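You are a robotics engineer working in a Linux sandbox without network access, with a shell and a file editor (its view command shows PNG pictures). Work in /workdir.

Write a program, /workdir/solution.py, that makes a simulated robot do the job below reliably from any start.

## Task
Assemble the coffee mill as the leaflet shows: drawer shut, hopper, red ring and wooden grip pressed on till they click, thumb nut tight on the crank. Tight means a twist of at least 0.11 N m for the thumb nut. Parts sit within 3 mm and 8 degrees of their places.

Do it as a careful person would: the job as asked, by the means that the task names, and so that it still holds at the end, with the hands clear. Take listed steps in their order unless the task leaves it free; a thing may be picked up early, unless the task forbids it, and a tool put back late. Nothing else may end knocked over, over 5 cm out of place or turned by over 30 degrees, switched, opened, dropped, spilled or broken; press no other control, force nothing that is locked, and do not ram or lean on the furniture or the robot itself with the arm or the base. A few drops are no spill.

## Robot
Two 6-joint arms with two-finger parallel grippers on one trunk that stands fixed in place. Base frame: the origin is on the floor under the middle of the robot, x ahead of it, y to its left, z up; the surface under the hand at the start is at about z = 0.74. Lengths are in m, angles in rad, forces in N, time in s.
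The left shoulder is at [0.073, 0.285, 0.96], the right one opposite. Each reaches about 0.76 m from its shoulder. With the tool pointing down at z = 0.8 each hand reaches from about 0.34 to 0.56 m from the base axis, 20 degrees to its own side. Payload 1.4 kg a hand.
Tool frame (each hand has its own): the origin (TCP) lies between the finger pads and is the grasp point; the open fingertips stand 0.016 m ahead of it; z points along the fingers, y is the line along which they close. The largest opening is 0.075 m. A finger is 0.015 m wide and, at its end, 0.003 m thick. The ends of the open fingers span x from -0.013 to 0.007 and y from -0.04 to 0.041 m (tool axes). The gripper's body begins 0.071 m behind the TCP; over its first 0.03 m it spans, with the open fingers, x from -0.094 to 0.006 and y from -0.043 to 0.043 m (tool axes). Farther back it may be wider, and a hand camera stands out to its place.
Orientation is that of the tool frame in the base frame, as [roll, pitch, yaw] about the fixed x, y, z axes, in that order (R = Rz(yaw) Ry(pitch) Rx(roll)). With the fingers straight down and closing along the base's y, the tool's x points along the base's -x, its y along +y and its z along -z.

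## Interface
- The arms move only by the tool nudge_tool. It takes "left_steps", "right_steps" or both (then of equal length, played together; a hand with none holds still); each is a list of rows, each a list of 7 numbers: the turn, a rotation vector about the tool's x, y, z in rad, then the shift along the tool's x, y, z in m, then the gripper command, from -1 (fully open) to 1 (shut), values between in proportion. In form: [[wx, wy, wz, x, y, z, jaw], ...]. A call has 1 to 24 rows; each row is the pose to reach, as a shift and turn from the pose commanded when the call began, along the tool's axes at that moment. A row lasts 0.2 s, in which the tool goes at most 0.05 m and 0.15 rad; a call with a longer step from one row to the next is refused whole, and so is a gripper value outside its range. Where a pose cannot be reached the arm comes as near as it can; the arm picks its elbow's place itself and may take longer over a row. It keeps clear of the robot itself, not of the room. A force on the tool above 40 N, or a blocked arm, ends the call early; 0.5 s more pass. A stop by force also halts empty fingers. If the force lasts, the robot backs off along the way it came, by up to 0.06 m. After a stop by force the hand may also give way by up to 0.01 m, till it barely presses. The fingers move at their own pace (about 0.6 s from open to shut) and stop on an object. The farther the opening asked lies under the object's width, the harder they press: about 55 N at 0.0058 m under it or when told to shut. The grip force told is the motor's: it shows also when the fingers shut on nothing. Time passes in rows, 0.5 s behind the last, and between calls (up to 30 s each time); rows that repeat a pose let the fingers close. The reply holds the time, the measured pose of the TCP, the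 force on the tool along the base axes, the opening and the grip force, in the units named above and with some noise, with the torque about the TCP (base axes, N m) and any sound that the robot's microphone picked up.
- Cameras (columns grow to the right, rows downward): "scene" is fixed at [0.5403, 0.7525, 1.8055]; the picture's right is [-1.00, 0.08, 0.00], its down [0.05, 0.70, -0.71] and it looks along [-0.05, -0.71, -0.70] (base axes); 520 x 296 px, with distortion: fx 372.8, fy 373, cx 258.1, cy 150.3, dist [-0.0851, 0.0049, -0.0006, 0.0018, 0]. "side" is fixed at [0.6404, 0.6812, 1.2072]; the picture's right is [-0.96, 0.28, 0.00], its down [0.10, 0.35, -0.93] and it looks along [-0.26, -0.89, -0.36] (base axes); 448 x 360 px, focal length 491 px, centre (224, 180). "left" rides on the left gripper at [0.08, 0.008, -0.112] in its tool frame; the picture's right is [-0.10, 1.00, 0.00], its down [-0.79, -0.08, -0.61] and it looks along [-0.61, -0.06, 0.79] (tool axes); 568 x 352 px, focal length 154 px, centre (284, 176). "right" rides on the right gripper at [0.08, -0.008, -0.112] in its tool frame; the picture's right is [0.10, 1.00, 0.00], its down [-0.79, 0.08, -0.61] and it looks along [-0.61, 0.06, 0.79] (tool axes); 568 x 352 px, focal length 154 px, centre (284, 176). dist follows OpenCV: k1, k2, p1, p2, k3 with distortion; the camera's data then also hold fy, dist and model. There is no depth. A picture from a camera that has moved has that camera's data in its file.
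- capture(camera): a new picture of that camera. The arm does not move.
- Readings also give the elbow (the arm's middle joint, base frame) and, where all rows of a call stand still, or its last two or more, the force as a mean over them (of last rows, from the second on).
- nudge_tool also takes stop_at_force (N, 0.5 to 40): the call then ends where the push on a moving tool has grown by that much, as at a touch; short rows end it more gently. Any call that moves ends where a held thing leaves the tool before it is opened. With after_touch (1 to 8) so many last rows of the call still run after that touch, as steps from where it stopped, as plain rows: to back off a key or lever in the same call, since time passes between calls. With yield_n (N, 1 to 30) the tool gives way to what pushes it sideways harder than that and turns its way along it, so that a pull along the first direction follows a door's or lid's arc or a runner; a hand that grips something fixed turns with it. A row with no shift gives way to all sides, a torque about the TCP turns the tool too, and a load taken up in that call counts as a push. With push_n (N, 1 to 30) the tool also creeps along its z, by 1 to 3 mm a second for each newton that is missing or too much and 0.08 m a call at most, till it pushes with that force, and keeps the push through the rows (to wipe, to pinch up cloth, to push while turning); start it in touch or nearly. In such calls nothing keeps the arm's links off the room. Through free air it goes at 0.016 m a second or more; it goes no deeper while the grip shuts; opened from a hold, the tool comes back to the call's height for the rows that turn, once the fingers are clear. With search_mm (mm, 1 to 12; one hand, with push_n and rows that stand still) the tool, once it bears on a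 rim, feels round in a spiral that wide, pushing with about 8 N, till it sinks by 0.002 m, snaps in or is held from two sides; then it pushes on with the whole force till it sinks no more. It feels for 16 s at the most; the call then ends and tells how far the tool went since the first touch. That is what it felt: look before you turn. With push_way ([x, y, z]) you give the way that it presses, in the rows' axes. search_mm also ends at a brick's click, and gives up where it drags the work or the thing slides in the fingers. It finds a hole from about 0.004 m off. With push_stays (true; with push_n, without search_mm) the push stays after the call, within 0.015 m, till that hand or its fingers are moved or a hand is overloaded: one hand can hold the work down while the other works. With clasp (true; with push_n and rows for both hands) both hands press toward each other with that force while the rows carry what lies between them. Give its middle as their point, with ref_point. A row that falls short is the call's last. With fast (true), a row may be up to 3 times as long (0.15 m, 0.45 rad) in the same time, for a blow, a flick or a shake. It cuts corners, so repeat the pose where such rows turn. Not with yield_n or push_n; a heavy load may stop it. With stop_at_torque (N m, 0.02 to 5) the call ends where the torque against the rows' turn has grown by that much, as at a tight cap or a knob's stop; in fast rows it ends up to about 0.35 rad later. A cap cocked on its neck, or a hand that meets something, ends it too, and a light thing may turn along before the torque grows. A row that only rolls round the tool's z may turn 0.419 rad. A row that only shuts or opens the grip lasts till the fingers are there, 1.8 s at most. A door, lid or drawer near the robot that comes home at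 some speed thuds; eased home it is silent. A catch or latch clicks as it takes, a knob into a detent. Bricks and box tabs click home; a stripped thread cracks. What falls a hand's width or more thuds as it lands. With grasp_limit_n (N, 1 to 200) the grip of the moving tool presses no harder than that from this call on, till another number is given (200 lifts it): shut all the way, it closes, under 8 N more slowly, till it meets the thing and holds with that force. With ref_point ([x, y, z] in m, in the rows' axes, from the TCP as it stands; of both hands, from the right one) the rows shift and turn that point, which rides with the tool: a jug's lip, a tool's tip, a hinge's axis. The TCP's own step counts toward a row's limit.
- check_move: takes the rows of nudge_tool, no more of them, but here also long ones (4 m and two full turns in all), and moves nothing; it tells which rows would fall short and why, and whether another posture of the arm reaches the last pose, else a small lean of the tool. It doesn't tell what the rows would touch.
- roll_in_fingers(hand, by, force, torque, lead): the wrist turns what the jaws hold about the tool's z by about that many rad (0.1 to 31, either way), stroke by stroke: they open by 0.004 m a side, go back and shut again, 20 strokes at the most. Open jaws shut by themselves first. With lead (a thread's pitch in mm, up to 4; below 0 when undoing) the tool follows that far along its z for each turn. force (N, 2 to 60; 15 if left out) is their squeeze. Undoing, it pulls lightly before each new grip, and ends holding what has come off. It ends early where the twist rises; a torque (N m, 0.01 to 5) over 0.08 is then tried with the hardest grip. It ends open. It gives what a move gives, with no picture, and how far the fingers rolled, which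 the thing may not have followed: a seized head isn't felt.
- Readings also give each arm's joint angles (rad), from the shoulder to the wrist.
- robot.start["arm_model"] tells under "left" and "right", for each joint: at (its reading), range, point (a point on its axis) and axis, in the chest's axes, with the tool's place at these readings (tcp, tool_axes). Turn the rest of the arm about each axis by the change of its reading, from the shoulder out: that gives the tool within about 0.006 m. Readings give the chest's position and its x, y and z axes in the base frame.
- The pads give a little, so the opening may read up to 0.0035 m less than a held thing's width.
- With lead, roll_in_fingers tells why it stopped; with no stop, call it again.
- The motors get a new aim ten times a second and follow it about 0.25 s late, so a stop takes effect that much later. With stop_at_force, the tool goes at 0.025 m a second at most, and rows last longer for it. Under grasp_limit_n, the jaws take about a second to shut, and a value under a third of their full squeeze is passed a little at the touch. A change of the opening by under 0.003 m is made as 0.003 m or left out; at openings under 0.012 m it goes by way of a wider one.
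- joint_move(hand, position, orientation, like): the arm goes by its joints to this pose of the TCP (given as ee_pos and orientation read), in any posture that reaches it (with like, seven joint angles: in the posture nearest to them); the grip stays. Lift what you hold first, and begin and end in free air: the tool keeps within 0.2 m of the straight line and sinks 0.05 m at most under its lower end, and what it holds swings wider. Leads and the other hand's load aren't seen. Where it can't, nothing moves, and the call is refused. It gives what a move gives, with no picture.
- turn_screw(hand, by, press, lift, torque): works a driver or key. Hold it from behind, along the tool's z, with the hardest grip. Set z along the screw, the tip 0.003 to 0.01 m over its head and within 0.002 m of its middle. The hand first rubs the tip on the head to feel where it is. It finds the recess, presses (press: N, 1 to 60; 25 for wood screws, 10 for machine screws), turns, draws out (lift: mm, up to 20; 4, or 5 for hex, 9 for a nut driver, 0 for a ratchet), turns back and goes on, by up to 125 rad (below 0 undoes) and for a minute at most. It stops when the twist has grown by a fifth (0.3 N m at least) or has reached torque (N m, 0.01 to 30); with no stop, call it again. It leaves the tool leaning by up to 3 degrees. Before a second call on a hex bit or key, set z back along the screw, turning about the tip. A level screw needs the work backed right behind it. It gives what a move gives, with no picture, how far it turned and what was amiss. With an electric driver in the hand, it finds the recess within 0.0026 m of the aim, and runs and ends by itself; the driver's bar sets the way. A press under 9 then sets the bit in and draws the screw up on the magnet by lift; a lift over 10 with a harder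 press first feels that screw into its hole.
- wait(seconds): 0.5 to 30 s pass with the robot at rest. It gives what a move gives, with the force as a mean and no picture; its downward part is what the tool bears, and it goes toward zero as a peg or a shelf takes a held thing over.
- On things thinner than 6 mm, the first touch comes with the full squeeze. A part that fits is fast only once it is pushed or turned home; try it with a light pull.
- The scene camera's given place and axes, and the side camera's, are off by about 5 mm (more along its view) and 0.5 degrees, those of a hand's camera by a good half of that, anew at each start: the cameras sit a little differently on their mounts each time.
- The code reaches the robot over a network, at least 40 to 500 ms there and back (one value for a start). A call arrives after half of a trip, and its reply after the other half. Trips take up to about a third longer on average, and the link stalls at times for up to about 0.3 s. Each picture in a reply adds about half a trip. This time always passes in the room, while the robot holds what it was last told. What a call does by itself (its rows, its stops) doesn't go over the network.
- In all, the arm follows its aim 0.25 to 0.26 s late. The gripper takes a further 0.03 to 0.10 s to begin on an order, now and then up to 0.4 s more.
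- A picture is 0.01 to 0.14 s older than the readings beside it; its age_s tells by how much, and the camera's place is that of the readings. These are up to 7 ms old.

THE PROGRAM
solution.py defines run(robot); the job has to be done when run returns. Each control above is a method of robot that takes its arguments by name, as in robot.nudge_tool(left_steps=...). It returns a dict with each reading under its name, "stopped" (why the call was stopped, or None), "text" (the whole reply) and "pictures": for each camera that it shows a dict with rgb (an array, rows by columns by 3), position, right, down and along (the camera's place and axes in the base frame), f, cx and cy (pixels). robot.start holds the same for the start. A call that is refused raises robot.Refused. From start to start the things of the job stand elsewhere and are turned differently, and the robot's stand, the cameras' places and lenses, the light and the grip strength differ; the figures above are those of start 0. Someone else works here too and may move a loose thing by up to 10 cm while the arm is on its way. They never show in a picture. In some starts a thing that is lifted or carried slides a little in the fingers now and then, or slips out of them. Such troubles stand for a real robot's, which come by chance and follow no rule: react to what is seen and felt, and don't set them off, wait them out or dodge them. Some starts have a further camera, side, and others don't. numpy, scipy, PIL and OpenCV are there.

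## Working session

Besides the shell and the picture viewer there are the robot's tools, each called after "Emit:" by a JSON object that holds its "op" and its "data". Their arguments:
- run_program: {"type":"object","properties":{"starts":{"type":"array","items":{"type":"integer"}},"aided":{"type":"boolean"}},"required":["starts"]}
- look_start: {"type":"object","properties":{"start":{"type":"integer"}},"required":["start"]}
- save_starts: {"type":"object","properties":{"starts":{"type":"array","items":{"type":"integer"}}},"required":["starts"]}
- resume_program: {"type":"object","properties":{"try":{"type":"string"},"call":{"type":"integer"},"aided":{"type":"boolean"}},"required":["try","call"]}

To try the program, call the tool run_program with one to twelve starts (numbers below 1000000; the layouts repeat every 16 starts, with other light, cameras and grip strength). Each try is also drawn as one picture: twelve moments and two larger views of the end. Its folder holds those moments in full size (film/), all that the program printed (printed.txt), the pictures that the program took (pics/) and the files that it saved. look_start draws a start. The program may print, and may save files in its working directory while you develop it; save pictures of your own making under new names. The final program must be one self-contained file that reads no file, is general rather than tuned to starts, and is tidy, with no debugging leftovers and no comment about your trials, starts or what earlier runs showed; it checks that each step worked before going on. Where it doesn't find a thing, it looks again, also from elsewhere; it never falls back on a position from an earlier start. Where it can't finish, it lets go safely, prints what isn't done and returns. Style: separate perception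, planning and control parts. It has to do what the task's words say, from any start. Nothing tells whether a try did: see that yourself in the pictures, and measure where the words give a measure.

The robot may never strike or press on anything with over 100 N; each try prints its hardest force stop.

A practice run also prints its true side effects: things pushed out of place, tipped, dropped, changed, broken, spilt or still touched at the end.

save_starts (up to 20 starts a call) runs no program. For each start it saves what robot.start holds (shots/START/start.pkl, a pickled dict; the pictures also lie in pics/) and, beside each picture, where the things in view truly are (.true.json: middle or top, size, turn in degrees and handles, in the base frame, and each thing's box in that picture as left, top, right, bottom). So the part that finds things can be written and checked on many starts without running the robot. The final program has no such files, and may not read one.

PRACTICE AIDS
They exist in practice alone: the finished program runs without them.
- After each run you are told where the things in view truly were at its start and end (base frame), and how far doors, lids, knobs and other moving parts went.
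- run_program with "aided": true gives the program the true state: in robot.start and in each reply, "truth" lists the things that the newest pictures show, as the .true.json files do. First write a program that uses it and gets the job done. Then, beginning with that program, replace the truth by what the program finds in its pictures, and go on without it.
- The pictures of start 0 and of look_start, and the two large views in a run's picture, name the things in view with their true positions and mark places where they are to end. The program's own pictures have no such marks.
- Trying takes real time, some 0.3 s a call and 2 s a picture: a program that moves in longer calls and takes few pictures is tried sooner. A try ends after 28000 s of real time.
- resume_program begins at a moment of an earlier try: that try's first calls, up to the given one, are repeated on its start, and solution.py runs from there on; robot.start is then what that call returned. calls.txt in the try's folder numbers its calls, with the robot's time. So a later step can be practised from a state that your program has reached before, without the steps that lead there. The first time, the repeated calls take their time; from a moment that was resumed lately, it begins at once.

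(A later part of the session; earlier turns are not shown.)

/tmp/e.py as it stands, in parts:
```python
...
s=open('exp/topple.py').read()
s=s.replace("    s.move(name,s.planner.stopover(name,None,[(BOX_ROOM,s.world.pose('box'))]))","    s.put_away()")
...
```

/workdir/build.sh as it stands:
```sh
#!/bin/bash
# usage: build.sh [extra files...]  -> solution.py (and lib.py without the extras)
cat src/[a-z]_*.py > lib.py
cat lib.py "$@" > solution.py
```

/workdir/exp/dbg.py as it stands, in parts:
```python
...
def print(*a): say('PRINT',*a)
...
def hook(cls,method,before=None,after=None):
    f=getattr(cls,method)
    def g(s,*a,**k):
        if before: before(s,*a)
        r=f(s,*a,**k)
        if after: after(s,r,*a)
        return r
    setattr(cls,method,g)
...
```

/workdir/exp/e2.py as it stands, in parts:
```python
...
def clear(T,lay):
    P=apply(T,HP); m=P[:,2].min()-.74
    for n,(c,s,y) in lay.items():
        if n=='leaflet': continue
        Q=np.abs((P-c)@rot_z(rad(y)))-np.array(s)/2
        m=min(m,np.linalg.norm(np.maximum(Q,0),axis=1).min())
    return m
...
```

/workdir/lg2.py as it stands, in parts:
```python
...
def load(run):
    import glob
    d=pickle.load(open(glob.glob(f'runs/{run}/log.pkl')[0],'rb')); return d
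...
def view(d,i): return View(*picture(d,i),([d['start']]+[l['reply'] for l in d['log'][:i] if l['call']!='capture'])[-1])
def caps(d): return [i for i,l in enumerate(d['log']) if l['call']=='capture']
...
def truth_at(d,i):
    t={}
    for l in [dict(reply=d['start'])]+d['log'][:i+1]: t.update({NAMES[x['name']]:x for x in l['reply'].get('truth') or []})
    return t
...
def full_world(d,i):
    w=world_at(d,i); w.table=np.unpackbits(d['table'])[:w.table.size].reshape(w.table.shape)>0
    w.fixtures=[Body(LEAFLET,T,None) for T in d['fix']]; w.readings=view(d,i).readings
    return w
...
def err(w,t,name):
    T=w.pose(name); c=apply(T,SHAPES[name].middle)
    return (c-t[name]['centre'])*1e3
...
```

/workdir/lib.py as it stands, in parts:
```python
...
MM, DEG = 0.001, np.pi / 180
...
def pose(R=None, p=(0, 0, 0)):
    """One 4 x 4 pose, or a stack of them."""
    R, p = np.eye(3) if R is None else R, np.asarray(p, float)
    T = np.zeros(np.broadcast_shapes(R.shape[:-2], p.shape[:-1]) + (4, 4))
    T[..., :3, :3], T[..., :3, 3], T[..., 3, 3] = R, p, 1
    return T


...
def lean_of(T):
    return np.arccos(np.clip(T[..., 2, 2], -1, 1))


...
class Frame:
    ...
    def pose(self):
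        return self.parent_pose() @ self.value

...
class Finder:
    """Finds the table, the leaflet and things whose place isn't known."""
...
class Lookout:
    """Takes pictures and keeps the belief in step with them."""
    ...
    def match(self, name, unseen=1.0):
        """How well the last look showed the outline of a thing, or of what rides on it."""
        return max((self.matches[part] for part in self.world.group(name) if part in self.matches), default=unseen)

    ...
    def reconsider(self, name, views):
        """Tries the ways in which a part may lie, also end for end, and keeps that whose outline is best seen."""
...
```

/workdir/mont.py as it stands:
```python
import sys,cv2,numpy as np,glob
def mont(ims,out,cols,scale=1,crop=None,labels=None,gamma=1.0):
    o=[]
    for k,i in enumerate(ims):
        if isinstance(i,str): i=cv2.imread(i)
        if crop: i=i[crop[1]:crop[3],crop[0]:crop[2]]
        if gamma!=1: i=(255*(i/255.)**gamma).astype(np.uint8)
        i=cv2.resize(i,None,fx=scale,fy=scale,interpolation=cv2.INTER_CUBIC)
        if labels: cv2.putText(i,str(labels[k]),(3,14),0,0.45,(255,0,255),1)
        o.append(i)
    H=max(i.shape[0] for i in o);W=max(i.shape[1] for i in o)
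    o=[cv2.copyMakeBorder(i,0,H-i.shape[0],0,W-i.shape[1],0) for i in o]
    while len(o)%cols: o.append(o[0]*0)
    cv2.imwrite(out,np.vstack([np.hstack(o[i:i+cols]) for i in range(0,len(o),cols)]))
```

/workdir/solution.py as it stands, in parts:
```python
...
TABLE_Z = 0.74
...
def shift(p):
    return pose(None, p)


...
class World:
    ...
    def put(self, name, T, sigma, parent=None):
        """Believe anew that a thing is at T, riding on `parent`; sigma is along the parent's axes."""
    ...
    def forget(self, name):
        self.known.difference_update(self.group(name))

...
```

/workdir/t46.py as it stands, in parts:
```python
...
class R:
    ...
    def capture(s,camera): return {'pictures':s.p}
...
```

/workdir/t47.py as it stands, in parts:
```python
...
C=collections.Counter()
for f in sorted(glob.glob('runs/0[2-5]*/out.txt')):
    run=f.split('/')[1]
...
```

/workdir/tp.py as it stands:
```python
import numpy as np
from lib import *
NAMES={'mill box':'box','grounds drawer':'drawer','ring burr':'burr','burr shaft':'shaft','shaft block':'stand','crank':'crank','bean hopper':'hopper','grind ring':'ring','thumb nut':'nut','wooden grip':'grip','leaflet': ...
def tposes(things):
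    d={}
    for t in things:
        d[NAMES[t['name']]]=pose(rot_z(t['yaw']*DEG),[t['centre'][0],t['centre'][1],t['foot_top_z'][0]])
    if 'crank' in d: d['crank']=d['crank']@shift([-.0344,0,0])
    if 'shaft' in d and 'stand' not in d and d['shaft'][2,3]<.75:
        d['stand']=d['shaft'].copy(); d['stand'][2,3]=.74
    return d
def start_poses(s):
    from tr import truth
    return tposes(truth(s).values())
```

```bash
cd /workdir && cat > t59.py <<'EOF'
from lg2 import *
import glob,re,sys
cases=[]
for f in sorted(glob.glob('runs/0[2-5]*/out.txt')):
    for l in open(f):
        m=re.match(r'\s*(\d+)\s+flip \[(.*)\] burr (.*)',l)
        if m and 'e-t' in l: cases.append((f.split('/')[1],int(m[1]),m[2],m[3]))
sc=[]
os_=Finder.outline_scores
def spy(s,n,v,p):
    r=os_(s,n,v,p)
    if len(p)==1: sc.append('%d:%d'%(round(lean_of(p[0])/DEG),r[0]))
    return r
Finder.outline_scores=spy
k,K=int(sys.argv[1]),2
for run,n,old,res in cases[k::K][:13]:
    try:
        d=load(run); c=[i for i in caps(d) if i<n][-2:]; w=full_world(d,c[-1]); L=Lookout(None,w)
        vs=[view(d,i) for i in c]; sc.clear(); L.reconsider('burr',vs); t=truth_at(d,c[-1])['burr']
        print(run,n,'[%s]'%' '.join(sc),'known' if 'burr' in w.known else 'LOST','lean %.0f/%s'%(lean_of(w.pose('burr'))/DEG,t['tilt']),err(w,{'burr':t},'burr').round(),flush=True)
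    except Exception as e: print(run,n,'ERR',repr(e)[:80])
EOF
export OMP_NUM_THREADS=1; (timeout 550 python t59.py 0 > v/r0.txt &  timeout 550 python t59.py 1 > v/r1.txt; wait); cat v/r0.txt v/r1.txt
```

```text
025_start13 179 ERR IndexError('list index out of range')
025_start3 187 ERR IndexError('list index out of range')
025_start9 221 ERR IndexError('list index out of range')
038_start24 150 ERR IndexError('list index out of range')
040_start51 138 [0:149 0:148 109:10 90:-30 180:123 90:-3 90:-9] known lean 0/0 [-3.  2.  0.]
048_start68 230 [180:-32 0:-35 90:-41 90:-36 180:-36 90:2 90:-9] LOST lean 180/0 [ 294. -329.  -84.]
053_start57 137 [0:88] known lean 0/0 [1. 5. 0.]
054_start68 120 [0:176 0:175 90:5 90:3 180:135 90:18 90:8] known lean 0/0 [-2. -2.  0.]
054_start88 172 [0:136 0:138 90:-23 90:-30 180:166 108:23 90:-7] known lean 180/180 [ 1. -4. -0.]
054_start88 232 [0:133 0:134 90:-14 90:-16 180:166 106:0 90:3] known lean 180/107 [-36.  30. -15.]
054_start88 290 [0:108 0:112 87:0 86:0 180:136 86:1 89:1] known lean 180/180 [ 1. -3. -0.]
054_start88 403 [87:143 92:116 0:-4 98:31 87:137 180:-5 89:146 92:115] known lean 89/90 [ 2. -4. -1.]
025_start13 199 ERR IndexError('list index out of range')
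025_start8 185 ERR IndexError('list index out of range')
038_start21 52 ERR IndexError('list index out of range')
038_start25 145 ERR IndexError('list index out of range')
048_start68 182 [0:-42 0:-37 90:-40 90:-36 180:-37 90:-8 90:-6] LOST lean 0/0 [ 293. -332.  -84.]
048_start68 313 [0:-30 0:-32 90:-38 90:-41 180:-34 90:0 90:0] LOST lean 0/0 [ 294. -329.  -84.]
054_start60 162 [0:121 0:123 99:-6 90:-11 180:112 90:10 90:1] known lean 0/0 [1. 6. 0.]
054_start68 144 [0:170 0:171 90:-13 103:9 180:137 90:11 90:2] known lean 0/0 [-3. -2.  0.]
054_start88 202 [0:135 0:133 90:-15 90:-14 180:161 74:13 90:-7] known lean 180/107 [-21.  38. -15.]
054_start88 259 [0:134 0:133 77:1 92:2 180:159 91:5 88:3] known lean 180/180 [ -26. -104.  -41.]
054_start88 320 [0:134 0:134 90:-25 90:-25 180:156 90:2 73:24] known lean 180/106 [ 27.  11. -15.]
054_start88 433 [0:159 0:161 90:-24 107:17 180:132 90:5 75:16] known lean 0/0 [ 2. -5.  0.]
```

```bash
cd /workdir && cat > exp/x16.py <<'EOF'

# resume from a parked state: make a fresh start record, forget the burr after the survey
STOP_AT="fit the shaft"
_run2=run
class Fresh:
    def __init__(s,robot):
        s.robot=robot; s.Refused=robot.Refused
        s.start=dict(robot.wait(seconds=0.5)); s.start['pictures']={c:robot.capture(camera=c)['pictures'][c] for c in ('scene','side','left','right')}
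    def __getattr__(s,n): return getattr(s.robot,n)
def _f(s,r,*a):
    s.world.put('burr',shift([.33,-.008,TABLE_Z]),np.ones(6)); s.world.forget('burr')
hook(Handler,'take_stock',after=_f)
def run(robot): _run2(Fresh(robot))
EOF
./build.sh exp/dbg.py exp/x16.py
```

```text
(no output)
```

Emit:
{"op": "resume_program", "data": {"try": "057_start117", "call": 78, "aided": true}}

```text
start 117: the program ran to its end; ended at 658 s after 236 calls; force stops 0; side effects: none; picture: runs/059_start117/film.png
truly, at the start (base frame, m): mill box middle [0.532, 0.043, 0.788], turned -91.0 degrees; grounds drawer middle [0.517, 0.198, 0.762], turned -86.0 degrees; ring burr middle [0.33, -0.008, 0.75], turned 116.0 degrees; burr shaft middle [0.527, 0.306, 0.807], turned -102.0 degrees; crank middle [0.523, -0.221, 0.752], turned 78.0 degrees; bean hopper middle [0.628, -0.089, 0.77], turned 97.0 degrees; grind ring middle [0.642, 0.105, 0.747], turned 147.0 degrees; thumb nut middle [0.38, -0.208, 0.749], turned -2.0 degrees; wooden grip middle [0.415, -0.097, 0.758], turned 103.0 degrees; shaft block middle [0.527, 0.306, 0.751], turned -102.0 degrees
truly, at the end (base frame, m): mill box middle [0.304, 0.003, 0.788], turned 165.0 degrees; grounds drawer middle [0.309, 0.023, 0.772], turned 165.0 degrees; ring burr middle [0.304, 0.002, 0.834], turned 164.0 degrees; burr shaft middle [0.527, 0.306, 0.807], turned -102.0 degrees; crank middle [0.523, -0.221, 0.752], turned 78.0 degrees; bean hopper middle [0.628, -0.089, 0.77], turned 97.0 degrees; grind ring middle [0.642, 0.105, 0.747], turned 147.0 degrees; thumb nut middle [0.38, -0.208, 0.749], turned -2.0 degrees; wooden grip middle [0.415, -0.097, 0.758], turned 103.0 degrees; shaft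 block middle [0.527, 0.306, 0.751], turned -102.0 degrees
```

```bash
cd /workdir && cp v/final_057.py solution.py; cut -c1-170 runs/059_start117/out.txt | head -70
```

```text
 26   find 0.00 col 0.62 20 burr e-t [ 0.9  0.9 -8.8] yaw 46 tilt 0/90 foot -11
 26   find 0.56 col 0.56 20 burr e-t [221.7 169.5  -8.8] yaw -35 tilt 0/90 foot -11
 26   find 0.53 col 0.53 20 burr e-t [242.1  21.4  -8.8] yaw -37 tilt 0/90 foot -11
 26 STOCK missing ['burr'] 1 box yaw box e-t [-1.2 -5.5  0.8] yaw -1 tilt 0/0 foot 0
 30   find 0.67 col 0.65 4 burr e-t [-2.4 -4.8 -0.9] yaw -1 tilt 89/90 foot -11
 30   find 0.00 col 0.62 4 burr e-t [-10.3  -1.6  -9.3] yaw 1 tilt 180/90 foot -11
 30   find 0.00 col 0.62 4 burr e-t [ 1.1 -4.6 -8.8] yaw 23 tilt 0/90 foot -11
 30   find 0.50 col 0.50 4 burr e-t [ 316.1 -113.7   -8.8] yaw -81 tilt 0/90 foot -11
 30   find 0.45 col 0.50 4 burr e-t [ 315.7 -114.2   -9.3] yaw -71 tilt 180/90 foot -11
 38   find 0.00 col 0.61 8 burr e-t [ 0.8  1.5 -8.8] yaw -66 tilt 0/90 foot -11
 38   find 0.53 col 0.61 8 burr e-t [-1.3 -1.4 -9.3] yaw -47 tilt 180/90 foot -11
 38   find 0.53 col 0.58 8 burr e-t [-8.4  5.6  0.3] yaw -3 tilt 88/90 foot -11
 38   find 0.49 col 0.54 8 burr e-t [ 255.7 -153.    -0.3] yaw -68 tilt 90/90 foot -11
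 38   find 0.52 col 0.52 8 burr e-t [ 254.3 -153.8   -8.8] yaw -3 tilt 0/90 foot -11
 64   find 0.62 col 0.62 24 burr e-t [-8.8 -9.2 -8.8] yaw -34 tilt 0/90 foot -11
 64   find 0.50 col 0.62 24 burr e-t [-4.6 -6.8 -9.3] yaw 14 tilt 180/90 foot -11
 64   find 0.58 col 0.58 24 burr e-t [221.7 169.1  -8.8] yaw -35 tilt 0/90 foot -11
 64   find 0.52 col 0.57 24 burr e-t [222.1 169.1  -9.3] yaw -43 tilt 180/90 foot -11
 64   find 0.49 col 0.54 24 burr e-t [219.7 174.8   0.3] yaw -37 tilt 87/90 foot -11
 68   flip [0:-42 0:-55 90:-43 90:-46 180:-54 88:104 92:75] burr e-t [-2.2 -3.   0. ] yaw -0 tilt 88/90 foot -11
 68 PICK burr left cost 3.6 tilt -44 width 38 gap 13 from [349.9  18.6] goal [330.  296.2 746.5] yaw 145
 71   look left burr 0.50
 74   look left burr 0.43
 80   lifted w 42.5 burr e-t [-1.8 -2.1 -0.1] yaw -2 tilt 86/90 foot 27
 93   find 0.52 col 0.57 4 burr e-t [ 290.9 -442.1    8.9] yaw 87 tilt 88/0 foot 0
 93   find 0.72 col 0.54 4 burr e-t [-0.6 -1.  -0.3] yaw -1 tilt 180/0 foot 0
 93   find 0.77 col 0.53 4 burr e-t [-0.6 -0.7  0.3] yaw -0 tilt 0/0 foot 0
 98   flip [0:130 0:129 90:-40 90:-40 180:49 72:-9 90:-21] burr e-t [-1.8 -0.8  0.2] yaw -1 tilt 0/0 foot 0
 98 PICK box left cost 0.5 tilt 36 width 55 gap 30 from [531.  39.] goal [300.   0. 740.] yaw 165
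112   lifted w 52.7 box e-t [-1.1 -4.   1.2] yaw 0 tilt 1/1 foot 31
113    >> stopped in row 5 (left hand): the held thing left the tool; the commanded pose is now the measured one
113 PRINT Setback in trying to stand the box ready: stopped in row 5 (left hand): the held thing left the tool; the commanded pose is now the measured one
121   find 0.91 col 0.91 4 box e-t [-1.2 -3.7  0.4] yaw -0 tilt 0/0 foot 0
121 PICK box left cost 0.4 tilt 12 width 55 gap 30 from [469.8  28.3] goal [300.   0. 740.] yaw 165
133   lifted w 53.0 box e-t [-2.4 -4.3  3. ] yaw -0 tilt 0/1 foot 36
144 PICK drawer left cost 0.7 tilt 6 width 12 gap 30 from [515.9 196. ] goal [335.5 130.4 751.1] yaw 165
158   lifted w 11.2 drawer e-t [-1.9 -3.1  1.7] yaw -0 tilt 0/1 foot 37
162   aligned [ 2.8 -0.6  2. ] drawer e-t [-2.5 -0.5  0.6] yaw -1 tilt 1/2 foot 15 box e-t [-2.5 -2.1  0.3] y
167   aligned [-0.5 -0.2 -0.6] drawer e-t [-3.4 -0.3  1. ] yaw -1 tilt 1/2 foot 12 box e-t [-2.5 -2.   0.3] y
175   inserted left 45.0 drawer e-t [-3.9 -1.3  0.9] yaw -1 tilt 0/0 foot 10
188   look left right left 0.14
188 SHUT drawer e-t [-2.5 -2.2  0.5] yaw -0 tilt 0/0 foot 10 [ 0.7 -1.1 -0.1]
188 PICK burr left cost 0.1 tilt 12 width 38 gap 30 from [333.4 299.8] goal [301.2  -0.6 824.5] yaw -16
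198   lifted w 36.6 burr e-t [-0.9  0.2  0.3] yaw -0 tilt 1/0 foot 40
213   look left right hopper 0.51
221   aligned [ 0.1 -0.1 -0.4] burr e-t [-2.  -2.3 -0.7] yaw 0 tilt 0/1 foot 102 box e-t [-3.  -4.1  0.3] y
226   inserted left -0.9 burr e-t [-1.9 -2.8 -1.2] yaw 1 tilt 0/1 foot 85
231   look left right burr 0.50
231 SEATED burr e-t [-2.5 -2.9 -0. ] yaw 0 tilt 0/0 foot 84 match 0.50 [-0.2 -0.4 83.7]
231 Traceback (most recent call last):
  File "solution.py", line 3015, in run
    try: _run(spy)
         ~~~~^^^^^
  File "solution.py", line 2900, in run
    while to_do and attempt(handler, *to_do[0], troubles):
                    ~~~~~~~^^^^^^^^^^^^^^^^^^^^^^^^^^^^^^
  File "solution.py", line 3009, in attempt
    if name==STOP_AT: raise Abort('stop at')
                      ^^^^^^^^^^^^^^^^^^^^^^
<run_path>.Abort: stop at

231 VERDICT dr 0,-21,10/0/0 bu -0,1,84/-1/0 sh -137,-350,5/3/0 ho -337,5,0/-68/0 ri -300,-186,0/0/0 cr -270,160,0/-87/0 nu -128,184,0/0/0 gr -133,68,0/0/0
231 wall 451 cpu 142
```

```bash
cd /workdir && ./build.sh && cp solution.py v/final_060.py && rm -rf src_060 && cp -r src src_060 && diff v/final_057.py solution.py; python -c "import solution; print('ok')"; awk 'length>120' solution.py | wc -l
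```

```text
1212a1213,1224
>     def by_outline(self, name, views, place):
>         """For a part on its side near this place: the pose whose outline is best seen."""
>         rest, random, count = nearest_rest(name, lean_of(place)), np.random.default_rng(0), 1200
>         guesses = np.c_[apply(place, SHAPES[name].middle)[:2] + random.normal(0, 6 * MM, (count, 2)),
>                         random.uniform(0, 2 * np.pi, count), random.choice(rest.spins, count)]
>         for scatter in np.outer([1, 0.7, 0.4, 0], [2 * MM, 2 * MM, 6 * DEG, 9 * DEG]):
>             x, y, yaw, spin = guesses.T
>             poses = pose(rot_z(yaw), np.c_[x, y, np.full(len(x), TABLE_Z)]) @ resting(name, rest.lean, spin)
>             scores = self.outline_scores(name, views, poses)
>             guesses = np.repeat(guesses[scores.argsort()[-8:]], 20, axis=0) + scatter * random.normal(size=(160, 4))
>         return poses[scores.argmax()]
> 
1398a1411,1412
>         if name == "burr":  # It is shiny: its colours don't tell which way it lies.
>             places += [finder.by_outline(name, views, place) for place in places[1:] if np.sin(lean_of(place)) > 0.1]
2858c2872,2874
<                 if not handler.world.known >= {part, "box"}:
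---
>                 # Any missing part may lie where the box is to stand.
>                 needed = set(GRIPS) if part == "box" and count < ATTEMPTS / 2 else {part, "box"}
>                 if not handler.world.known >= needed:
ok
0
```

Emit:
{"op": "run_program", "data": {"starts": [120,122,123,124,126,128,129,130,133,134,137,149]}}

```text
start 120: the program ran to its end; ended at 1559 s after 606 calls; force stops 0; side effects: none; picture: runs/060_start120/film.png
truly, at the start (base frame, m): mill box middle [0.637, 0.136, 0.788], turned 117.0 degrees; grounds drawer middle [0.378, 0.17, 0.762], turned -179.0 degrees; ring burr middle [0.417, 0.397, 0.75], turned -132.0 degrees; burr shaft middle [0.67, 0.292, 0.807], turned -82.0 degrees; crank middle [0.379, -0.004, 0.752], turned 103.0 degrees; bean hopper middle [0.515, -0.042, 0.77], turned -45.0 degrees; grind ring middle [0.509, 0.159, 0.747], turned 137.0 degrees; thumb nut middle [0.609, -0.173, 0.749], turned -37.0 degrees; wooden grip middle [0.391, -0.12, 0.758], turned 161.0 degrees; shaft block middle [0.67, 0.292, 0.751], turned -82.0 degrees
truly, at the end (base frame, m): mill box middle [0.299, -0.006, 0.788], turned 118.0 degrees; grounds drawer middle [0.317, 0.003, 0.772], turned 118.0 degrees; ring burr middle [0.299, -0.007, 0.834], turned 118.0 degrees; burr shaft middle [0.299, -0.006, 0.86], turned -69.0 degrees; crank middle [0.282, 0.024, 0.912], turned 119.0 degrees; bean hopper middle [0.299, -0.006, 0.855], turned -61.0 degrees; grind ring middle [0.299, -0.006, 0.893], turned -171.0 degrees; thumb nut middle [0.298, -0.005, 0.92], turned 171.0 degrees; wooden grip middle [0.264, 0.056, 0.927], turned -124.0 degrees; shaft block middle [0.666, 0.292, 0.751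], turned -82.0 degrees
Setback in trying to put the grip on: the grip doesn't go home
The mill is assembled.

start 122: the program ran to its end; ended at 1445 s after 711 calls; force stops 0; side effects: none; picture: runs/060_start122/film.png
truly, at the start (base frame, m): mill box middle [0.56, -0.125, 0.788], turned -154.0 degrees; grounds drawer middle [0.548, 0.047, 0.762], turned -102.0 degrees; ring burr middle [0.454, 0.274, 0.75], turned 26.0 degrees; burr shaft middle [0.571, 0.18, 0.807], turned -56.0 degrees; crank middle [0.321, -0.292, 0.752], turned -64.0 degrees; bean hopper middle [0.367, -0.149, 0.77], turned -149.0 degrees; grind ring middle [0.427, -0.292, 0.747], turned -83.0 degrees; thumb nut middle [0.493, -0.253, 0.749], turned 135.0 degrees; wooden grip middle [0.598, -0.326, 0.758], turned 41.0 degrees; shaft block middle [0.571, 0.18, 0.751], turned -56.0 degrees
truly, at the end (base frame, m): mill box middle [0.299, 0.003, 0.788], turned 165.0 degrees; grounds drawer middle [0.304, 0.023, 0.772], turned 165.0 degrees; ring burr middle [0.299, 0.003, 0.834], turned -15.0 degrees; crank middle [0.266, 0.012, 0.912], turned 165.0 degrees; bean hopper middle [0.299, 0.003, 0.855], turned 165.0 degrees; grind ring middle [0.299, 0.004, 0.893], turned 64.0 degrees; thumb nut middle [0.299, 0.004, 0.92], turned 21.0 degrees; wooden grip middle [0.231, 0.021, 0.927], turned 139.0 degrees; shaft block middle [0.568, 0.181, 0.751], turned -55.0 degrees
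Setback in trying to put the grip on: stopped in row 14 (right hand): the held thing left the tool; the commanded pose is now the measured one
The mill is assembled.

start 123: the program ran to its end; ended at 1349 s after 664 calls; force stops 0; side effects: none; picture: runs/060_start123/film.png
truly, at the start (base frame, m): mill box middle [0.611, -0.013, 0.788], turned -170.0 degrees; grounds drawer middle [0.356, -0.156, 0.762], turned -95.0 degrees; ring burr middle [0.412, -0.005, 0.75], turned -34.0 degrees; burr shaft middle [0.508, 0.209, 0.807], turned -106.0 degrees; crank middle [0.477, -0.037, 0.752], turned 90.0 degrees; bean hopper middle [0.538, -0.374, 0.77], turned 108.0 degrees; grind ring middle [0.719, -0.283, 0.747], turned 69.0 degrees; thumb nut middle [0.386, -0.245, 0.749], turned 68.0 degrees; wooden grip middle [0.507, -0.215, 0.758], turned -133.0 degrees; shaft block middle [0.508, 0.209, 0.751], turned -106.0 degrees
truly, at the end (base frame, m): mill box middle [0.301, 0.003, 0.788], turned 163.0 degrees; grounds drawer middle [0.307, 0.023, 0.772], turned 163.0 degrees; ring burr middle [0.301, 0.003, 0.834], turned -17.0 degrees; burr shaft middle [0.301, 0.004, 0.86], turned -21.0 degrees; crank middle [0.268, 0.013, 0.912], turned 163.0 degrees; bean hopper middle [0.301, 0.003, 0.855], turned 163.0 degrees; grind ring middle [0.301, 0.004, 0.893], turned -141.0 degrees; thumb nut middle [0.301, 0.004, 0.919], turned 0.0 degrees; wooden grip middle [0.234, 0.024, 0.928], turned 121.0 degrees; shaft block middle [0.507, 0.209, 0.751], turned -106.0 degrees
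The mill is assembled.

start 124: the program ran to its end; ended at 1272 s after 655 calls; force stops 0; side effects: none; picture: runs/060_start124/film.png
truly, at the start (base frame, m): mill box middle [0.53, -0.34, 0.788], turned -60.0 degrees; grounds drawer middle [0.63, 0.026, 0.762], turned 85.0 degrees; ring burr middle [0.509, 0.126, 0.75], turned -28.0 degrees; burr shaft middle [0.621, 0.165, 0.807], turned -88.0 degrees; crank middle [0.325, -0.099, 0.752], turned 2.0 degrees; bean hopper middle [0.491, -0.039, 0.77], turned 78.0 degrees; grind ring middle [0.459, -0.16, 0.747], turned 145.0 degrees; thumb nut middle [0.616, -0.162, 0.749], turned 66.0 degrees; wooden grip middle [0.713, -0.134, 0.758], turned -159.0 degrees
truly, at the end (base frame, m): mill box middle [0.304, 0.025, 0.788], turned 105.0 degrees; grounds drawer middle [0.324, 0.03, 0.772], turned 105.0 degrees; ring burr middle [0.304, 0.025, 0.834], turned -76.0 degrees; burr shaft middle [0.304, 0.025, 0.86], turned -76.0 degrees; crank middle [0.295, 0.058, 0.912], turned 105.0 degrees; bean hopper middle [0.304, 0.025, 0.855], turned 105.0 degrees; grind ring middle [0.304, 0.025, 0.893], turned -126.0 degrees; thumb nut middle [0.304, 0.026, 0.92], turned -25.0 degrees; wooden grip middle [0.285, 0.093, 0.928], turned 51.0 degrees; shaft block middle [0.618, 0.166, 0.751], turned -88.0 degrees
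The mill is assembled.

start 126: the program ran to its end; ended at 1189 s after 574 calls; force stops 0; side effects: none; picture: runs/060_start126/film.png
truly, at the start (base frame, m): mill box middle [0.596, -0.013, 0.788], turned -180.0 degrees; grounds drawer middle [0.491, 0.134, 0.762], turned 5.0 degrees; ring burr middle [0.401, 0.303, 0.75], turned 146.0 degrees; burr shaft middle [0.62, 0.284, 0.807], turned -125.0 degrees; crank middle [0.475, -0.27, 0.752], turned -152.0 degrees; bean hopper middle [0.601, -0.246, 0.77], turned -24.0 degrees; grind ring middle [0.371, 0.029, 0.747], turned -140.0 degrees; thumb nut middle [0.362, -0.15, 0.749], turned 11.0 degrees; wooden grip middle [0.45, 0.035, 0.758], turned -107.0 degrees; shaft block middle [0.62, 0.284, 0.751], turned -125.0 degrees
truly, at the end (base frame, m): mill box middle [0.3, 0.0, 0.788], turned 165.0 degrees; grounds drawer middle [0.304, 0.02, 0.772], turned 165.0 degrees; ring burr middle [0.299, -0.001, 0.834], turned 165.0 degrees; burr shaft middle [0.299, 0.0, 0.86], turned 163.0 degrees; crank middle [0.266, 0.008, 0.912], turned 165.0 degrees; bean hopper middle [0.3, 0.0, 0.855], turned -15.0 degrees; grind ring middle [0.299, 0.0, 0.893], turned 128.0 degrees; thumb nut middle [0.299, 0.0, 0.92], turned 65.0 degrees; wooden grip middle [0.231, 0.017, 0.928], turned 103.0 degrees; shaft block middle [0.62, 0.282, 0.751], turned -124.0 degrees
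Setback in trying to stand the box ready: the box isn't where it was
The mill is assembled.

start 128: the program ran to its end; ended at 1513 s after 745 calls; force stops 0; side effects: none; picture: runs/060_start128/film.png
truly, at the start (base frame, m): mill box middle [0.486, -0.109, 0.788], turned -149.0 degrees; grounds drawer middle [0.597, -0.206, 0.762], turned -35.0 degrees; ring burr middle [0.668, 0.031, 0.75], turned -127.0 degrees; burr shaft middle [0.693, -0.119, 0.807], turned -164.0 degrees; crank middle [0.291, -0.205, 0.752], turned 149.0 degrees; bean hopper middle [0.396, -0.322, 0.77], turned -96.0 degrees; grind ring middle [0.39, -0.604, 0.747], turned -175.0 degrees; thumb nut middle [0.426, -0.441, 0.749], turned 17.0 degrees; wooden grip middle [0.379, -0.536, 0.758], turned -66.0 degrees; leaflet middle [0.648, -0.492, 0.873], turned -128.0 degrees
truly, at the end (base frame, m): mill box middle [0.304, -0.025, 0.788], turned 164.0 degrees; grounds drawer middle [0.31, -0.005, 0.772], turned 164.0 degrees; ring burr middle [0.304, -0.024, 0.834], turned 163.0 degrees; burr shaft middle [0.304, -0.025, 0.86], turned 165.0 degrees; crank middle [0.271, -0.017, 0.912], turned 166.0 degrees; bean hopper middle [0.304, -0.025, 0.855], turned 164.0 degrees; grind ring middle [0.304, -0.025, 0.893], turned -145.0 degrees; thumb nut middle [0.303, -0.025, 0.919], turned 112.0 degrees; wooden grip middle [0.236, -0.008, 0.928], turned 131.0 degrees; leaflet middle [0.648, -0.492, 0.873], turned -128.0 degrees
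Setback in trying to tighten the nut: the nut doesn't go over the shaft's end
The mill is assembled.

start 129: the program ran to its end; ended at 1573 s after 734 calls; force stops 0; side effects: none; picture: runs/060_start129/film.png
truly, at the start (base frame, m): mill box middle [0.549, 0.094, 0.788], turned 108.0 degrees; grounds drawer middle [0.624, 0.373, 0.762], turned -154.0 degrees; ring burr middle [0.397, 0.391, 0.75], turned -4.0 degrees; burr shaft middle [0.503, 0.229, 0.807], turned -124.0 degrees; crank middle [0.545, -0.169, 0.752], turned -102.0 degrees; bean hopper middle [0.399, 0.238, 0.77], turned -175.0 degrees; grind ring middle [0.682, 0.218, 0.747], turned -58.0 degrees; thumb nut middle [0.497, -0.124, 0.749], turned 78.0 degrees; wooden grip middle [0.367, 0.121, 0.758], turned 4.0 degrees; shaft block middle [0.503, 0.229, 0.751], turned -124.0 degrees
truly, at the end (base frame, m): mill box middle [0.306, 0.005, 0.788], turned 46.0 degrees; grounds drawer middle [0.321, -0.009, 0.772], turned 46.0 degrees; ring burr middle [0.306, 0.004, 0.834], turned -134.0 degrees; burr shaft middle [0.306, 0.005, 0.86], turned 45.0 degrees; crank middle [0.33, 0.029, 0.912], turned 45.0 degrees; bean hopper middle [0.306, 0.005, 0.855], turned 46.0 degrees; grind ring middle [0.306, 0.005, 0.893], turned 118.0 degrees; thumb nut middle [0.306, 0.005, 0.919], turned 20.0 degrees; wooden grip middle [0.355, 0.055, 0.928], turned -69.0 degrees; shaft block middle [0.499, 0.231, 0.751], turned -124.0 degrees
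Setback in trying to fit the hopper: the hopper isn't where it was
The mill is assembled.

start 130: the program ran to its end; ended at 1307 s after 634 calls; force stops 0; side effects: none; picture: runs/060_start130/film.png
truly, at the start (base frame, m): mill box middle [0.567, -0.013, 0.788], turned -73.0 degrees; grounds drawer middle [0.462, 0.35, 0.762], turned 167.0 degrees; ring burr middle [0.41, 0.167, 0.75], turned -133.0 degrees; burr shaft middle [0.625, 0.359, 0.807], turned -61.0 degrees; crank middle [0.491, 0.127, 0.752], turned 116.0 degrees; bean hopper middle [0.526, -0.308, 0.77], turned 74.0 degrees; grind ring middle [0.516, 0.232, 0.747], turned -57.0 degrees; thumb nut middle [0.4, 0.024, 0.749], turned 174.0 degrees; wooden grip middle [0.348, 0.086, 0.758], turned -23.0 degrees; shaft block middle [0.625, 0.359, 0.751], turned -61.0 degrees
truly, at the end (base frame, m): mill box middle [0.298, -0.027, 0.788], turned 15.0 degrees; grounds drawer middle [0.304, -0.047, 0.772], turned 15.0 degrees; ring burr middle [0.298, -0.028, 0.834], turned -165.0 degrees; burr shaft middle [0.299, -0.027, 0.86], turned 99.0 degrees; crank middle [0.332, -0.018, 0.912], turned 15.0 degrees; bean hopper middle [0.298, -0.027, 0.855], turned 14.0 degrees; thumb nut middle [0.299, -0.027, 0.919], turned -156.0 degrees; wooden grip middle [0.366, -0.009, 0.928], turned -127.0 degrees; shaft block middle [0.623, 0.359, 0.751], turned -61.0 degrees
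Setback in trying to stand the box ready: stopped in row 5 (right hand): the held thing left the tool; the commanded pose is now the measured one
Setback in trying to shut the drawer: the drawer isn't where it was
The mill is assembled.

start 133: the program ran to its end; ended at 1364 s after 593 calls; force stops 0; side effects: none; picture: runs/060_start133/film.png
truly, at the start (base frame, m): mill box middle [0.532, 0.043, 0.788], turned -91.0 degrees; grounds drawer middle [0.517, 0.198, 0.762], turned -86.0 degrees; ring burr middle [0.33, -0.008, 0.75], turned 116.0 degrees; burr shaft middle [0.527, 0.306, 0.807], turned -102.0 degrees; crank middle [0.523, -0.221, 0.752], turned 78.0 degrees; bean hopper middle [0.628, -0.089, 0.77], turned 97.0 degrees; grind ring middle [0.642, 0.105, 0.747], turned 147.0 degrees; thumb nut middle [0.38, -0.208, 0.749], turned -2.0 degrees; wooden grip middle [0.415, -0.097, 0.758], turned 103.0 degrees; shaft block middle [0.527, 0.306, 0.751], turned -102.0 degrees
truly, at the end (base frame, m): mill box middle [0.303, -0.001, 0.788], turned 165.0 degrees; grounds drawer middle [0.308, 0.019, 0.772], turned 165.0 degrees; ring burr middle [0.303, -0.002, 0.834], turned -16.0 degrees; burr shaft middle [0.303, -0.002, 0.86], turned -16.0 degrees; crank middle [0.269, 0.007, 0.912], turned 165.0 degrees; bean hopper middle [0.303, -0.001, 0.855], turned 165.0 degrees; grind ring middle [0.302, -0.001, 0.893], turned -117.0 degrees; thumb nut middle [0.302, -0.001, 0.92], turned -62.0 degrees; wooden grip middle [0.235, 0.016, 0.928], turned -166.0 degrees; shaft block middle [0.525, 0.307, 0.751], turned -102.0 degrees
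Setback in trying to fit the hopper: the hopper isn't as it was
The mill is assembled.

start 134: the program ran to its end; ended at 1946 s after 752 calls; force stops 0; side effects: none; picture: runs/060_start134/film.png
truly, at the start (base frame, m): mill box middle [0.517, -0.078, 0.788], turned -88.0 degrees; grounds drawer middle [0.46, 0.073, 0.762], turned 75.0 degrees; ring burr middle [0.652, 0.258, 0.75], turned -145.0 degrees; burr shaft middle [0.657, 0.11, 0.807], turned -107.0 degrees; crank middle [0.361, -0.063, 0.752], turned -76.0 degrees; bean hopper middle [0.609, -0.22, 0.77], turned 109.0 degrees; grind ring middle [0.323, -0.196, 0.747], turned 166.0 degrees; thumb nut middle [0.483, -0.33, 0.749], turned -76.0 degrees; wooden grip middle [0.563, -0.362, 0.758], turned -155.0 degrees
truly, at the end (base frame, m): mill box middle [0.3, 0.076, 0.788], turned 60.0 degrees; grounds drawer middle [0.318, 0.066, 0.772], turned 60.0 degrees; ring burr middle [0.3, 0.077, 0.834], turned 60.0 degrees; burr shaft middle [0.3, 0.077, 0.86], turned 60.0 degrees; crank middle [0.316, 0.107, 0.912], turned 61.0 degrees; bean hopper middle [0.3, 0.076, 0.855], turned -120.0 degrees; grind ring middle [0.3, 0.077, 0.893], turned 45.0 degrees; thumb nut middle [0.3, 0.077, 0.92], turned -102.0 degrees; wooden grip middle [0.334, 0.138, 0.928], turned 26.0 degrees; shaft block middle [0.653, 0.111, 0.751], turned -107.0 degrees
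Setback in trying to fit the burr: the burr doesn't go home
Setback in trying to fit the hopper: the hopper isn't as it was
Setback in trying to tighten the nut: stopped in row 7 (left hand): the held thing left the tool; the commanded pose is now the measured one
The mill is assembled.

start 137: the program ran to its end; ended at 1678 s after 698 calls; force stops 0; side effects: none; picture: runs/060_start137/film.png
truly, at the start (base frame, m): mill box middle [0.539, 0.009, 0.788], turned 121.0 degrees; grounds drawer middle [0.502, 0.298, 0.762], turned -49.0 degrees; ring burr middle [0.671, 0.034, 0.75], turned 177.0 degrees; burr shaft middle [0.522, 0.175, 0.807], turned -59.0 degrees; crank middle [0.585, -0.373, 0.752], turned -86.0 degrees; bean hopper middle [0.515, -0.228, 0.77], turned -59.0 degrees; grind ring middle [0.348, -0.022, 0.747], turned -157.0 degrees; thumb nut middle [0.537, -0.352, 0.749], turned 48.0 degrees; wooden grip middle [0.334, -0.178, 0.758], turned -51.0 degrees; shaft block middle [0.522, 0.175, 0.751], turned -59.0 degrees
truly, at the end (base frame, m): mill box middle [0.304, 0.071, 0.788], turned 135.0 degrees; grounds drawer middle [0.319, 0.085, 0.772], turned 135.0 degrees; ring burr middle [0.304, 0.071, 0.834], turned 134.0 degrees; burr shaft middle [0.304, 0.071, 0.86], turned -46.0 degrees; crank middle [0.279, 0.094, 0.912], turned 135.0 degrees; bean hopper middle [0.304, 0.071, 0.855], turned -45.0 degrees; grind ring middle [0.304, 0.071, 0.893], turned -155.0 degrees; thumb nut middle [0.304, 0.071, 0.919], turned -48.0 degrees; wooden grip middle [0.254, 0.12, 0.928], turned 174.0 degrees; shaft block middle [0.52, 0.176, 0.751], turned -59.0 degrees
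The mill is assembled.

start 149: the program ran to its end; ended at 1560 s after 734 calls; force stops 0; side effects: none; picture: runs/060_start149/film.png
truly, at the start (base frame, m): mill box middle [0.532, 0.043, 0.788], turned -91.0 degrees; grounds drawer middle [0.517, 0.198, 0.762], turned -86.0 degrees; ring burr middle [0.33, -0.008, 0.75], turned 116.0 degrees; burr shaft middle [0.527, 0.306, 0.807], turned -102.0 degrees; crank middle [0.523, -0.221, 0.752], turned 78.0 degrees; bean hopper middle [0.628, -0.089, 0.77], turned 97.0 degrees; grind ring middle [0.642, 0.105, 0.747], turned 147.0 degrees; thumb nut middle [0.38, -0.208, 0.749], turned -2.0 degrees; wooden grip middle [0.415, -0.097, 0.758], turned 103.0 degrees; shaft block middle [0.527, 0.306, 0.751], turned -102.0 degrees
truly, at the end (base frame, m): mill box middle [0.303, 0.002, 0.788], turned 165.0 degrees; grounds drawer middle [0.308, 0.022, 0.772], turned 165.0 degrees; ring burr middle [0.304, 0.002, 0.834], turned 165.0 degrees; burr shaft middle [0.303, 0.002, 0.86], turned -16.0 degrees; crank middle [0.27, 0.01, 0.912], turned 165.0 degrees; bean hopper middle [0.303, 0.002, 0.855], turned 165.0 degrees; grind ring middle [0.303, 0.002, 0.893], turned -124.0 degrees; thumb nut middle [0.303, 0.002, 0.919], turned -72.0 degrees; wooden grip middle [0.235, 0.02, 0.928], turned -164.0 degrees; shaft block middle [0.524, 0.307, 0.751], turned -102.0 degrees
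Setback in trying to fit the hopper: the hopper isn't as it was
Setback in trying to put the grip on: the crank has turned away
The mill is assembled.
```

```bash
cd /workdir; python - <<'EOF'
import glob,json,cv2,numpy as np
from mont import mont
ims=[];lab=[]
for s in (120,122,130):
    fs=sorted(glob.glob(f'runs/060_start{s}/pics/*_left.png')+glob.glob(f'runs/060_start{s}/pics/*_right.png'),key=lambda f:int(f.split('/')[-1].split('_')[0]))
    for f in (fs[-8],fs[-7],fs[-1]):
        ims.append(cv2.imread(f)); lab.append(f'{s} '+f.split('/')[-1])
mont(ims,'v/a.png',3,0.9,labels=lab)
EOF
for f in runs/040_*/out.txt runs/05[34]*/out.txt runs/04[789]*/out.txt; do l=$(grep " tighten " $f | tail -1 | grep -o "s-c [-0-9]*"); [ -n "$l" ] && echo "$f $l"; done
```

```text
runs/040_start40/out.txt s-c -16
runs/040_start42/out.txt s-c -2
runs/040_start46/out.txt s-c -2
runs/040_start47/out.txt s-c -1
runs/040_start48/out.txt s-c -15
runs/040_start49/out.txt s-c -2
runs/040_start50/out.txt s-c -13
runs/040_start51/out.txt s-c -1
runs/040_start53/out.txt s-c -1
runs/054_start57/out.txt s-c -5
runs/048_start78/out.txt s-c 0
runs/048_start80/out.txt s-c -1
runs/048_start81/out.txt s-c 0
runs/048_start82/out.txt s-c -2
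runs/048_start84/out.txt s-c -3
```

View /workdir/v/a.png

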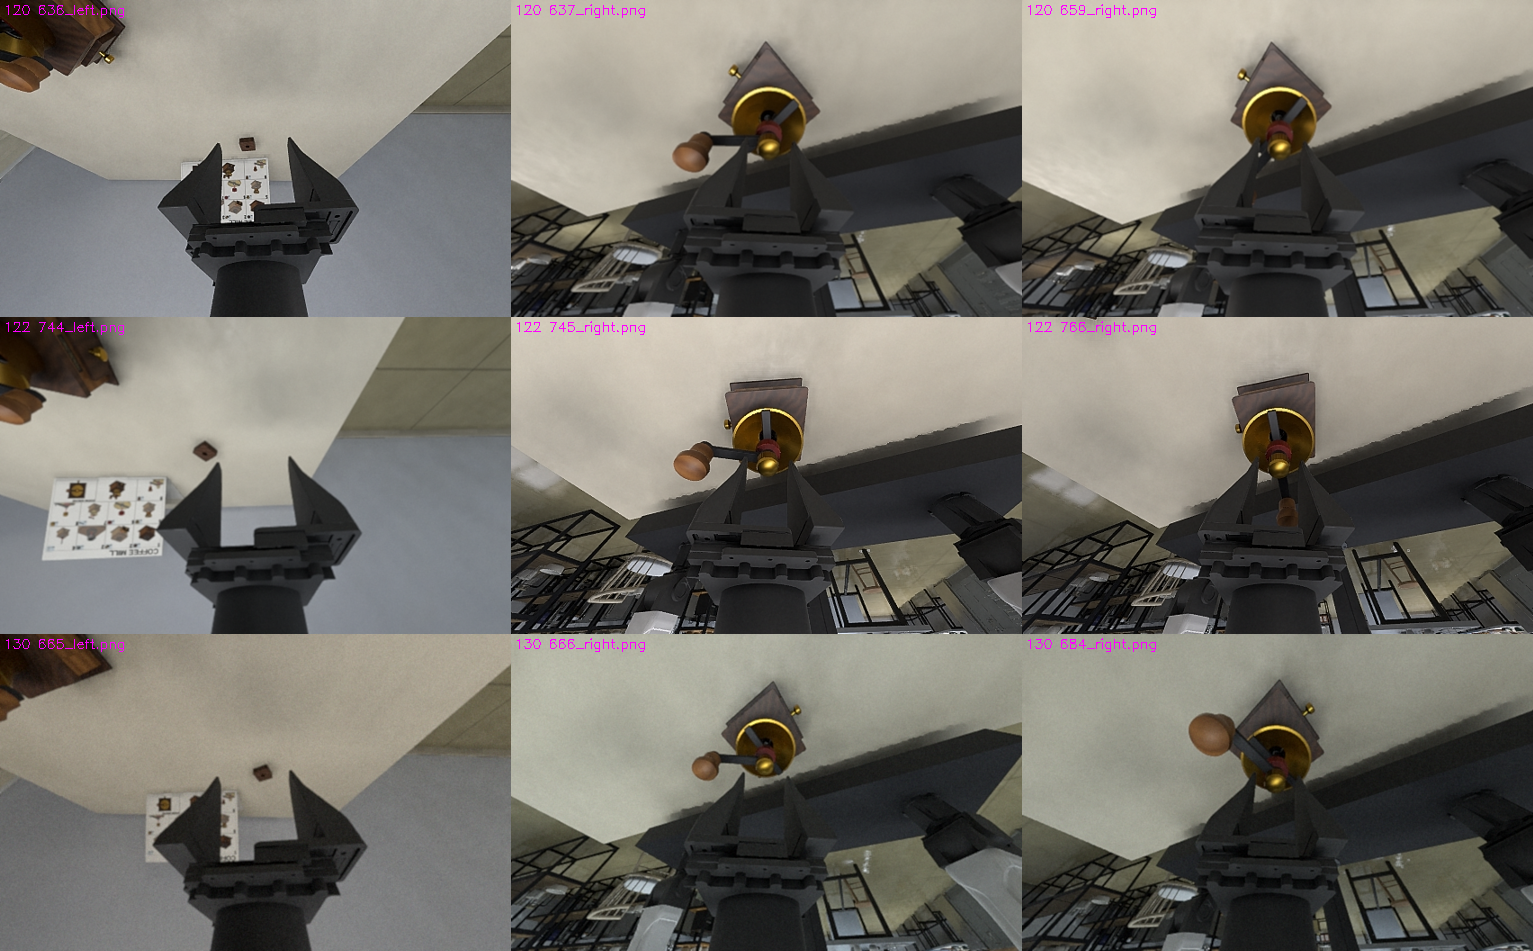

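```bash
cd /workdir && for r in 040_start40 040_start48 040_start50 040_start42 040_start46 040_start47 040_start49 040_start51 040_start53 054_start57 048_start78 048_start80 048_start81 048_start82 048_start84; do echo "$r: $(awk '/ run_down /{f=1} f&&/twist/{for(i=1;i<=NF;i++){if($i=="Mz")m=$(i+1); if($i=="s-c")s=$(i+1); if($i=="n-s")n=$(i+1); if($i=="F")F=$(i+1)}; printf "%s/%s/%s\n",m,s,n} f&&/FIRED/{print "FIRED"} / tighten /{f=0}' runs/$r/out.txt | tail -22 | tr '\n' ' ' | sed 's/0\././g')"; done
```

```text
040_start40: .26/-2/-120 .26/-2/-121 .28/-2/-121 .27/-2/-121 .25/-3/-121 .29/-3/-120 .29/-3/-121 .28/-4/-121 .28/-3/-121 .31/-4/-121 .35/-4/-121 .37/-5/-121 .34/-6/-121 FIRED .37/-6/-121 .36/-7/-121 .39/-8/-121 .37/-10/-121 .37/-12/-121 .37/-13/-120 .40/-14/-121 .41/-16/-121 
040_start48: .12/-1/-46 .12/-1/-50 .21/-1/-54 .20/-1/-55 .23/-1/-55 .25/-2/-55 .30/-2/-55 .31/-2/-54 .29/-3/-54 .31/-2/-55 .35/-3/-55 .36/-4/-55 .35/-4/-55 FIRED .39/-6/-55 .38/-8/-55 .37/-10/-55 .36/-11/-54 .43/-13/-54 .33/-13/-55 .36/-14/-55 .37/-15/-55 
040_start50: .22/-2/126 .24/-2/126 .21/-2/126 .27/-3/126 .32/-3/126 .26/-3/126 .32/-4/126 .31/-4/125 .28/-4/125 .27/-5/125 .32/-6/126 .32/-6/126 .38/-7/126 FIRED .35/-8/125 .37/-9/126 .36/-11/126 .32/-12/126 .39/-14/126 .08/-14/126 .23/-14/126 .24/-14/125 
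040_start42: .10/0/52 .10/0/48 .09/0/44 .13/0/40 .18/0/36 .22/0/33 .17/0/31 .22/0/29 .24/0/27 .25/0/25 .26/0/25 .41/0/25 .39/0/24 FIRED .44/-1/25 .44/-1/25 .50/0/24 .55/0/24 .46/0/24 .51/-1/25 .58/-1/24 .59/-1/25 
040_start46: .15/0/-79 .13/-1/-83 .18/-1/-86 .15/-1/-90 .14/-1/-94 .24/-1/-98 .23/-1/-100 .25/0/-101 .26/-1/-102 .32/-1/-103 .35/-1/-104 .37/-1/-104 .44/-1/-104 FIRED .46/-1/-104 .40/-1/-104 .45/-1/-104 .44/-2/-103 .33/-2/-103 .37/-2/-103 .38/-2/-103 .48/-2/-104 
040_start47: .16/0/-127 .17/0/-129 .20/0/-131 .26/0/-131 .24/0/-132 .27/0/-133 .25/0/-133 .26/0/-134 .25/0/-134 .29/-1/-133 .37/0/-134 .34/0/-134 .37/-1/-133 FIRED .43/-1/-134 .37/0/-134 .40/0/-134 .41/-1/-134 .43/-1/-134 .37/0/-134 .37/-1/-133 .33/-1/-133 
040_start49: .16/0/-12 .19/0/-12 .17/0/-13 .17/0/-14 .23/0/-16 .20/0/-17 .26/0/-18 .32/-1/-17 .29/0/-18 .33/0/-18 .30/-1/-17 .36/0/-18 .40/-1/-18 FIRED .36/-1/-17 .43/-1/-17 .41/-1/-18 .42/0/-18 .50/0/-18 .46/-1/-18 .46/-1/-18 .53/-2/-17 
040_start51: .14/0/149 .17/0/145 .22/0/142 .24/0/140 .24/0/139 .20/0/138 .25/0/137 .28/0/137 .27/0/137 .29/0/137 .38/0/137 .37/0/137 .34/0/137 FIRED .36/0/137 .42/-1/137 .42/-1/137 .43/0/136 .44/-1/137 .45/0/136 .49/-1/137 .47/-1/137 
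040_start53: .18/0/-51 .13/0/-51 .17/0/-51 .20/0/-52 .18/0/-52 .27/-1/-53 .27/0/-53 .31/0/-53 .30/0/-53 .32/0/-53 .34/-1/-53 .36/0/-53 .41/0/-53 FIRED .36/-1/-53 .40/-1/-53 .41/-1/-54 .43/-1/-53 .48/-1/-53 .43/-1/-53 .42/-1/-54 .40/-2/-53 
054_start57: .07/-1/-114 .13/-1/-118 .06/-1/-122 .07/-1/-125 .08/-1/-128 .11/-1/-132 .08/-1/-137 .20/-1/-138 .20/-1/-139 .23/-1/-138 .23/-1/-139 .19/-2/-138 .24/-2/-138 .28/-2/-138 .24/-3/-138 .31/-3/-139 .28/-3/-139 .24/-3/-139 .26/-4/-138 .29/-4/-138 .29/-5/-138 .33/-5/-138 
048_start78: .06/0/-35 .08/0/-39 .07/0/-44 .08/0/-47 .16/0/-51 .12/0/-55 .14/0/-59 .12/-1/-62 .08/-1/-66 .16/0/-70 .14/0/-74 .13/0/-78 .16/0/-82 .18/0/-85 .21/0/-89 .27/0/-91 .30/0/-92 .27/0/-92 .28/0/-92 .39/0/-92 .37/-1/-92 .36/0/-92 
048_start80: .10/0/5 .05/0/1 .12/0/-2 .11/0/-6 .14/0/-10 .07/0/-14 .13/0/-18 .06/0/-22 .11/0/-26 .15/0/-30 .16/0/-34 .12/0/-38 .14/0/-40 .16/0/-44 .20/0/-48 .28/0/-49 .26/0/-50 .25/0/-52 .22/0/-54 .28/0/-54 .36/0/-53 .43/0/-54 
048_start81: .06/0/34 .12/0/30 .11/0/26 .14/0/23 .09/0/19 .11/0/15 .06/0/11 .11/0/7 .09/0/3 .11/0/-1 .13/0/-5 .14/0/-9 .17/0/-11 .13/0/-14 .17/0/-17 .20/0/-21 .19/0/-21 .22/0/-23 .22/0/-24 .34/0/-26 .34/0/-25 .43/0/-25 
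048_start82: .06/-1/-141 .13/-1/-144 .20/-1/-148 .11/-1/-150 .08/-1/-152 .17/-1/-156 .09/-1/-160 .11/-1/-164 .15/-1/-167 .14/-1/-171 .20/-1/-175 .16/0/-177 .22/-1/-178 .21/-1/-179 .21/-1/179 .18/0/178 .28/-1/178 .33/-1/178 .32/-1/177 .33/-1/178 .33/-1/177 .36/-1/178 
048_start84: .10/-1/-161 .12/-1/-164 .06/-1/-167 .12/-1/-170 .09/-1/-173 .11/-2/-176 .19/-2/-179 .11/-1/179 .14/-1/177 .10/-1/173 .12/-1/169 .15/-1/166 .25/-2/164 .28/-1/164 .16/-2/164 .21/-2/164 .29/-2/164 .28/-2/164 .29/-3/164 .35/-3/164 .31/-4/164 .29/-3/164 
```

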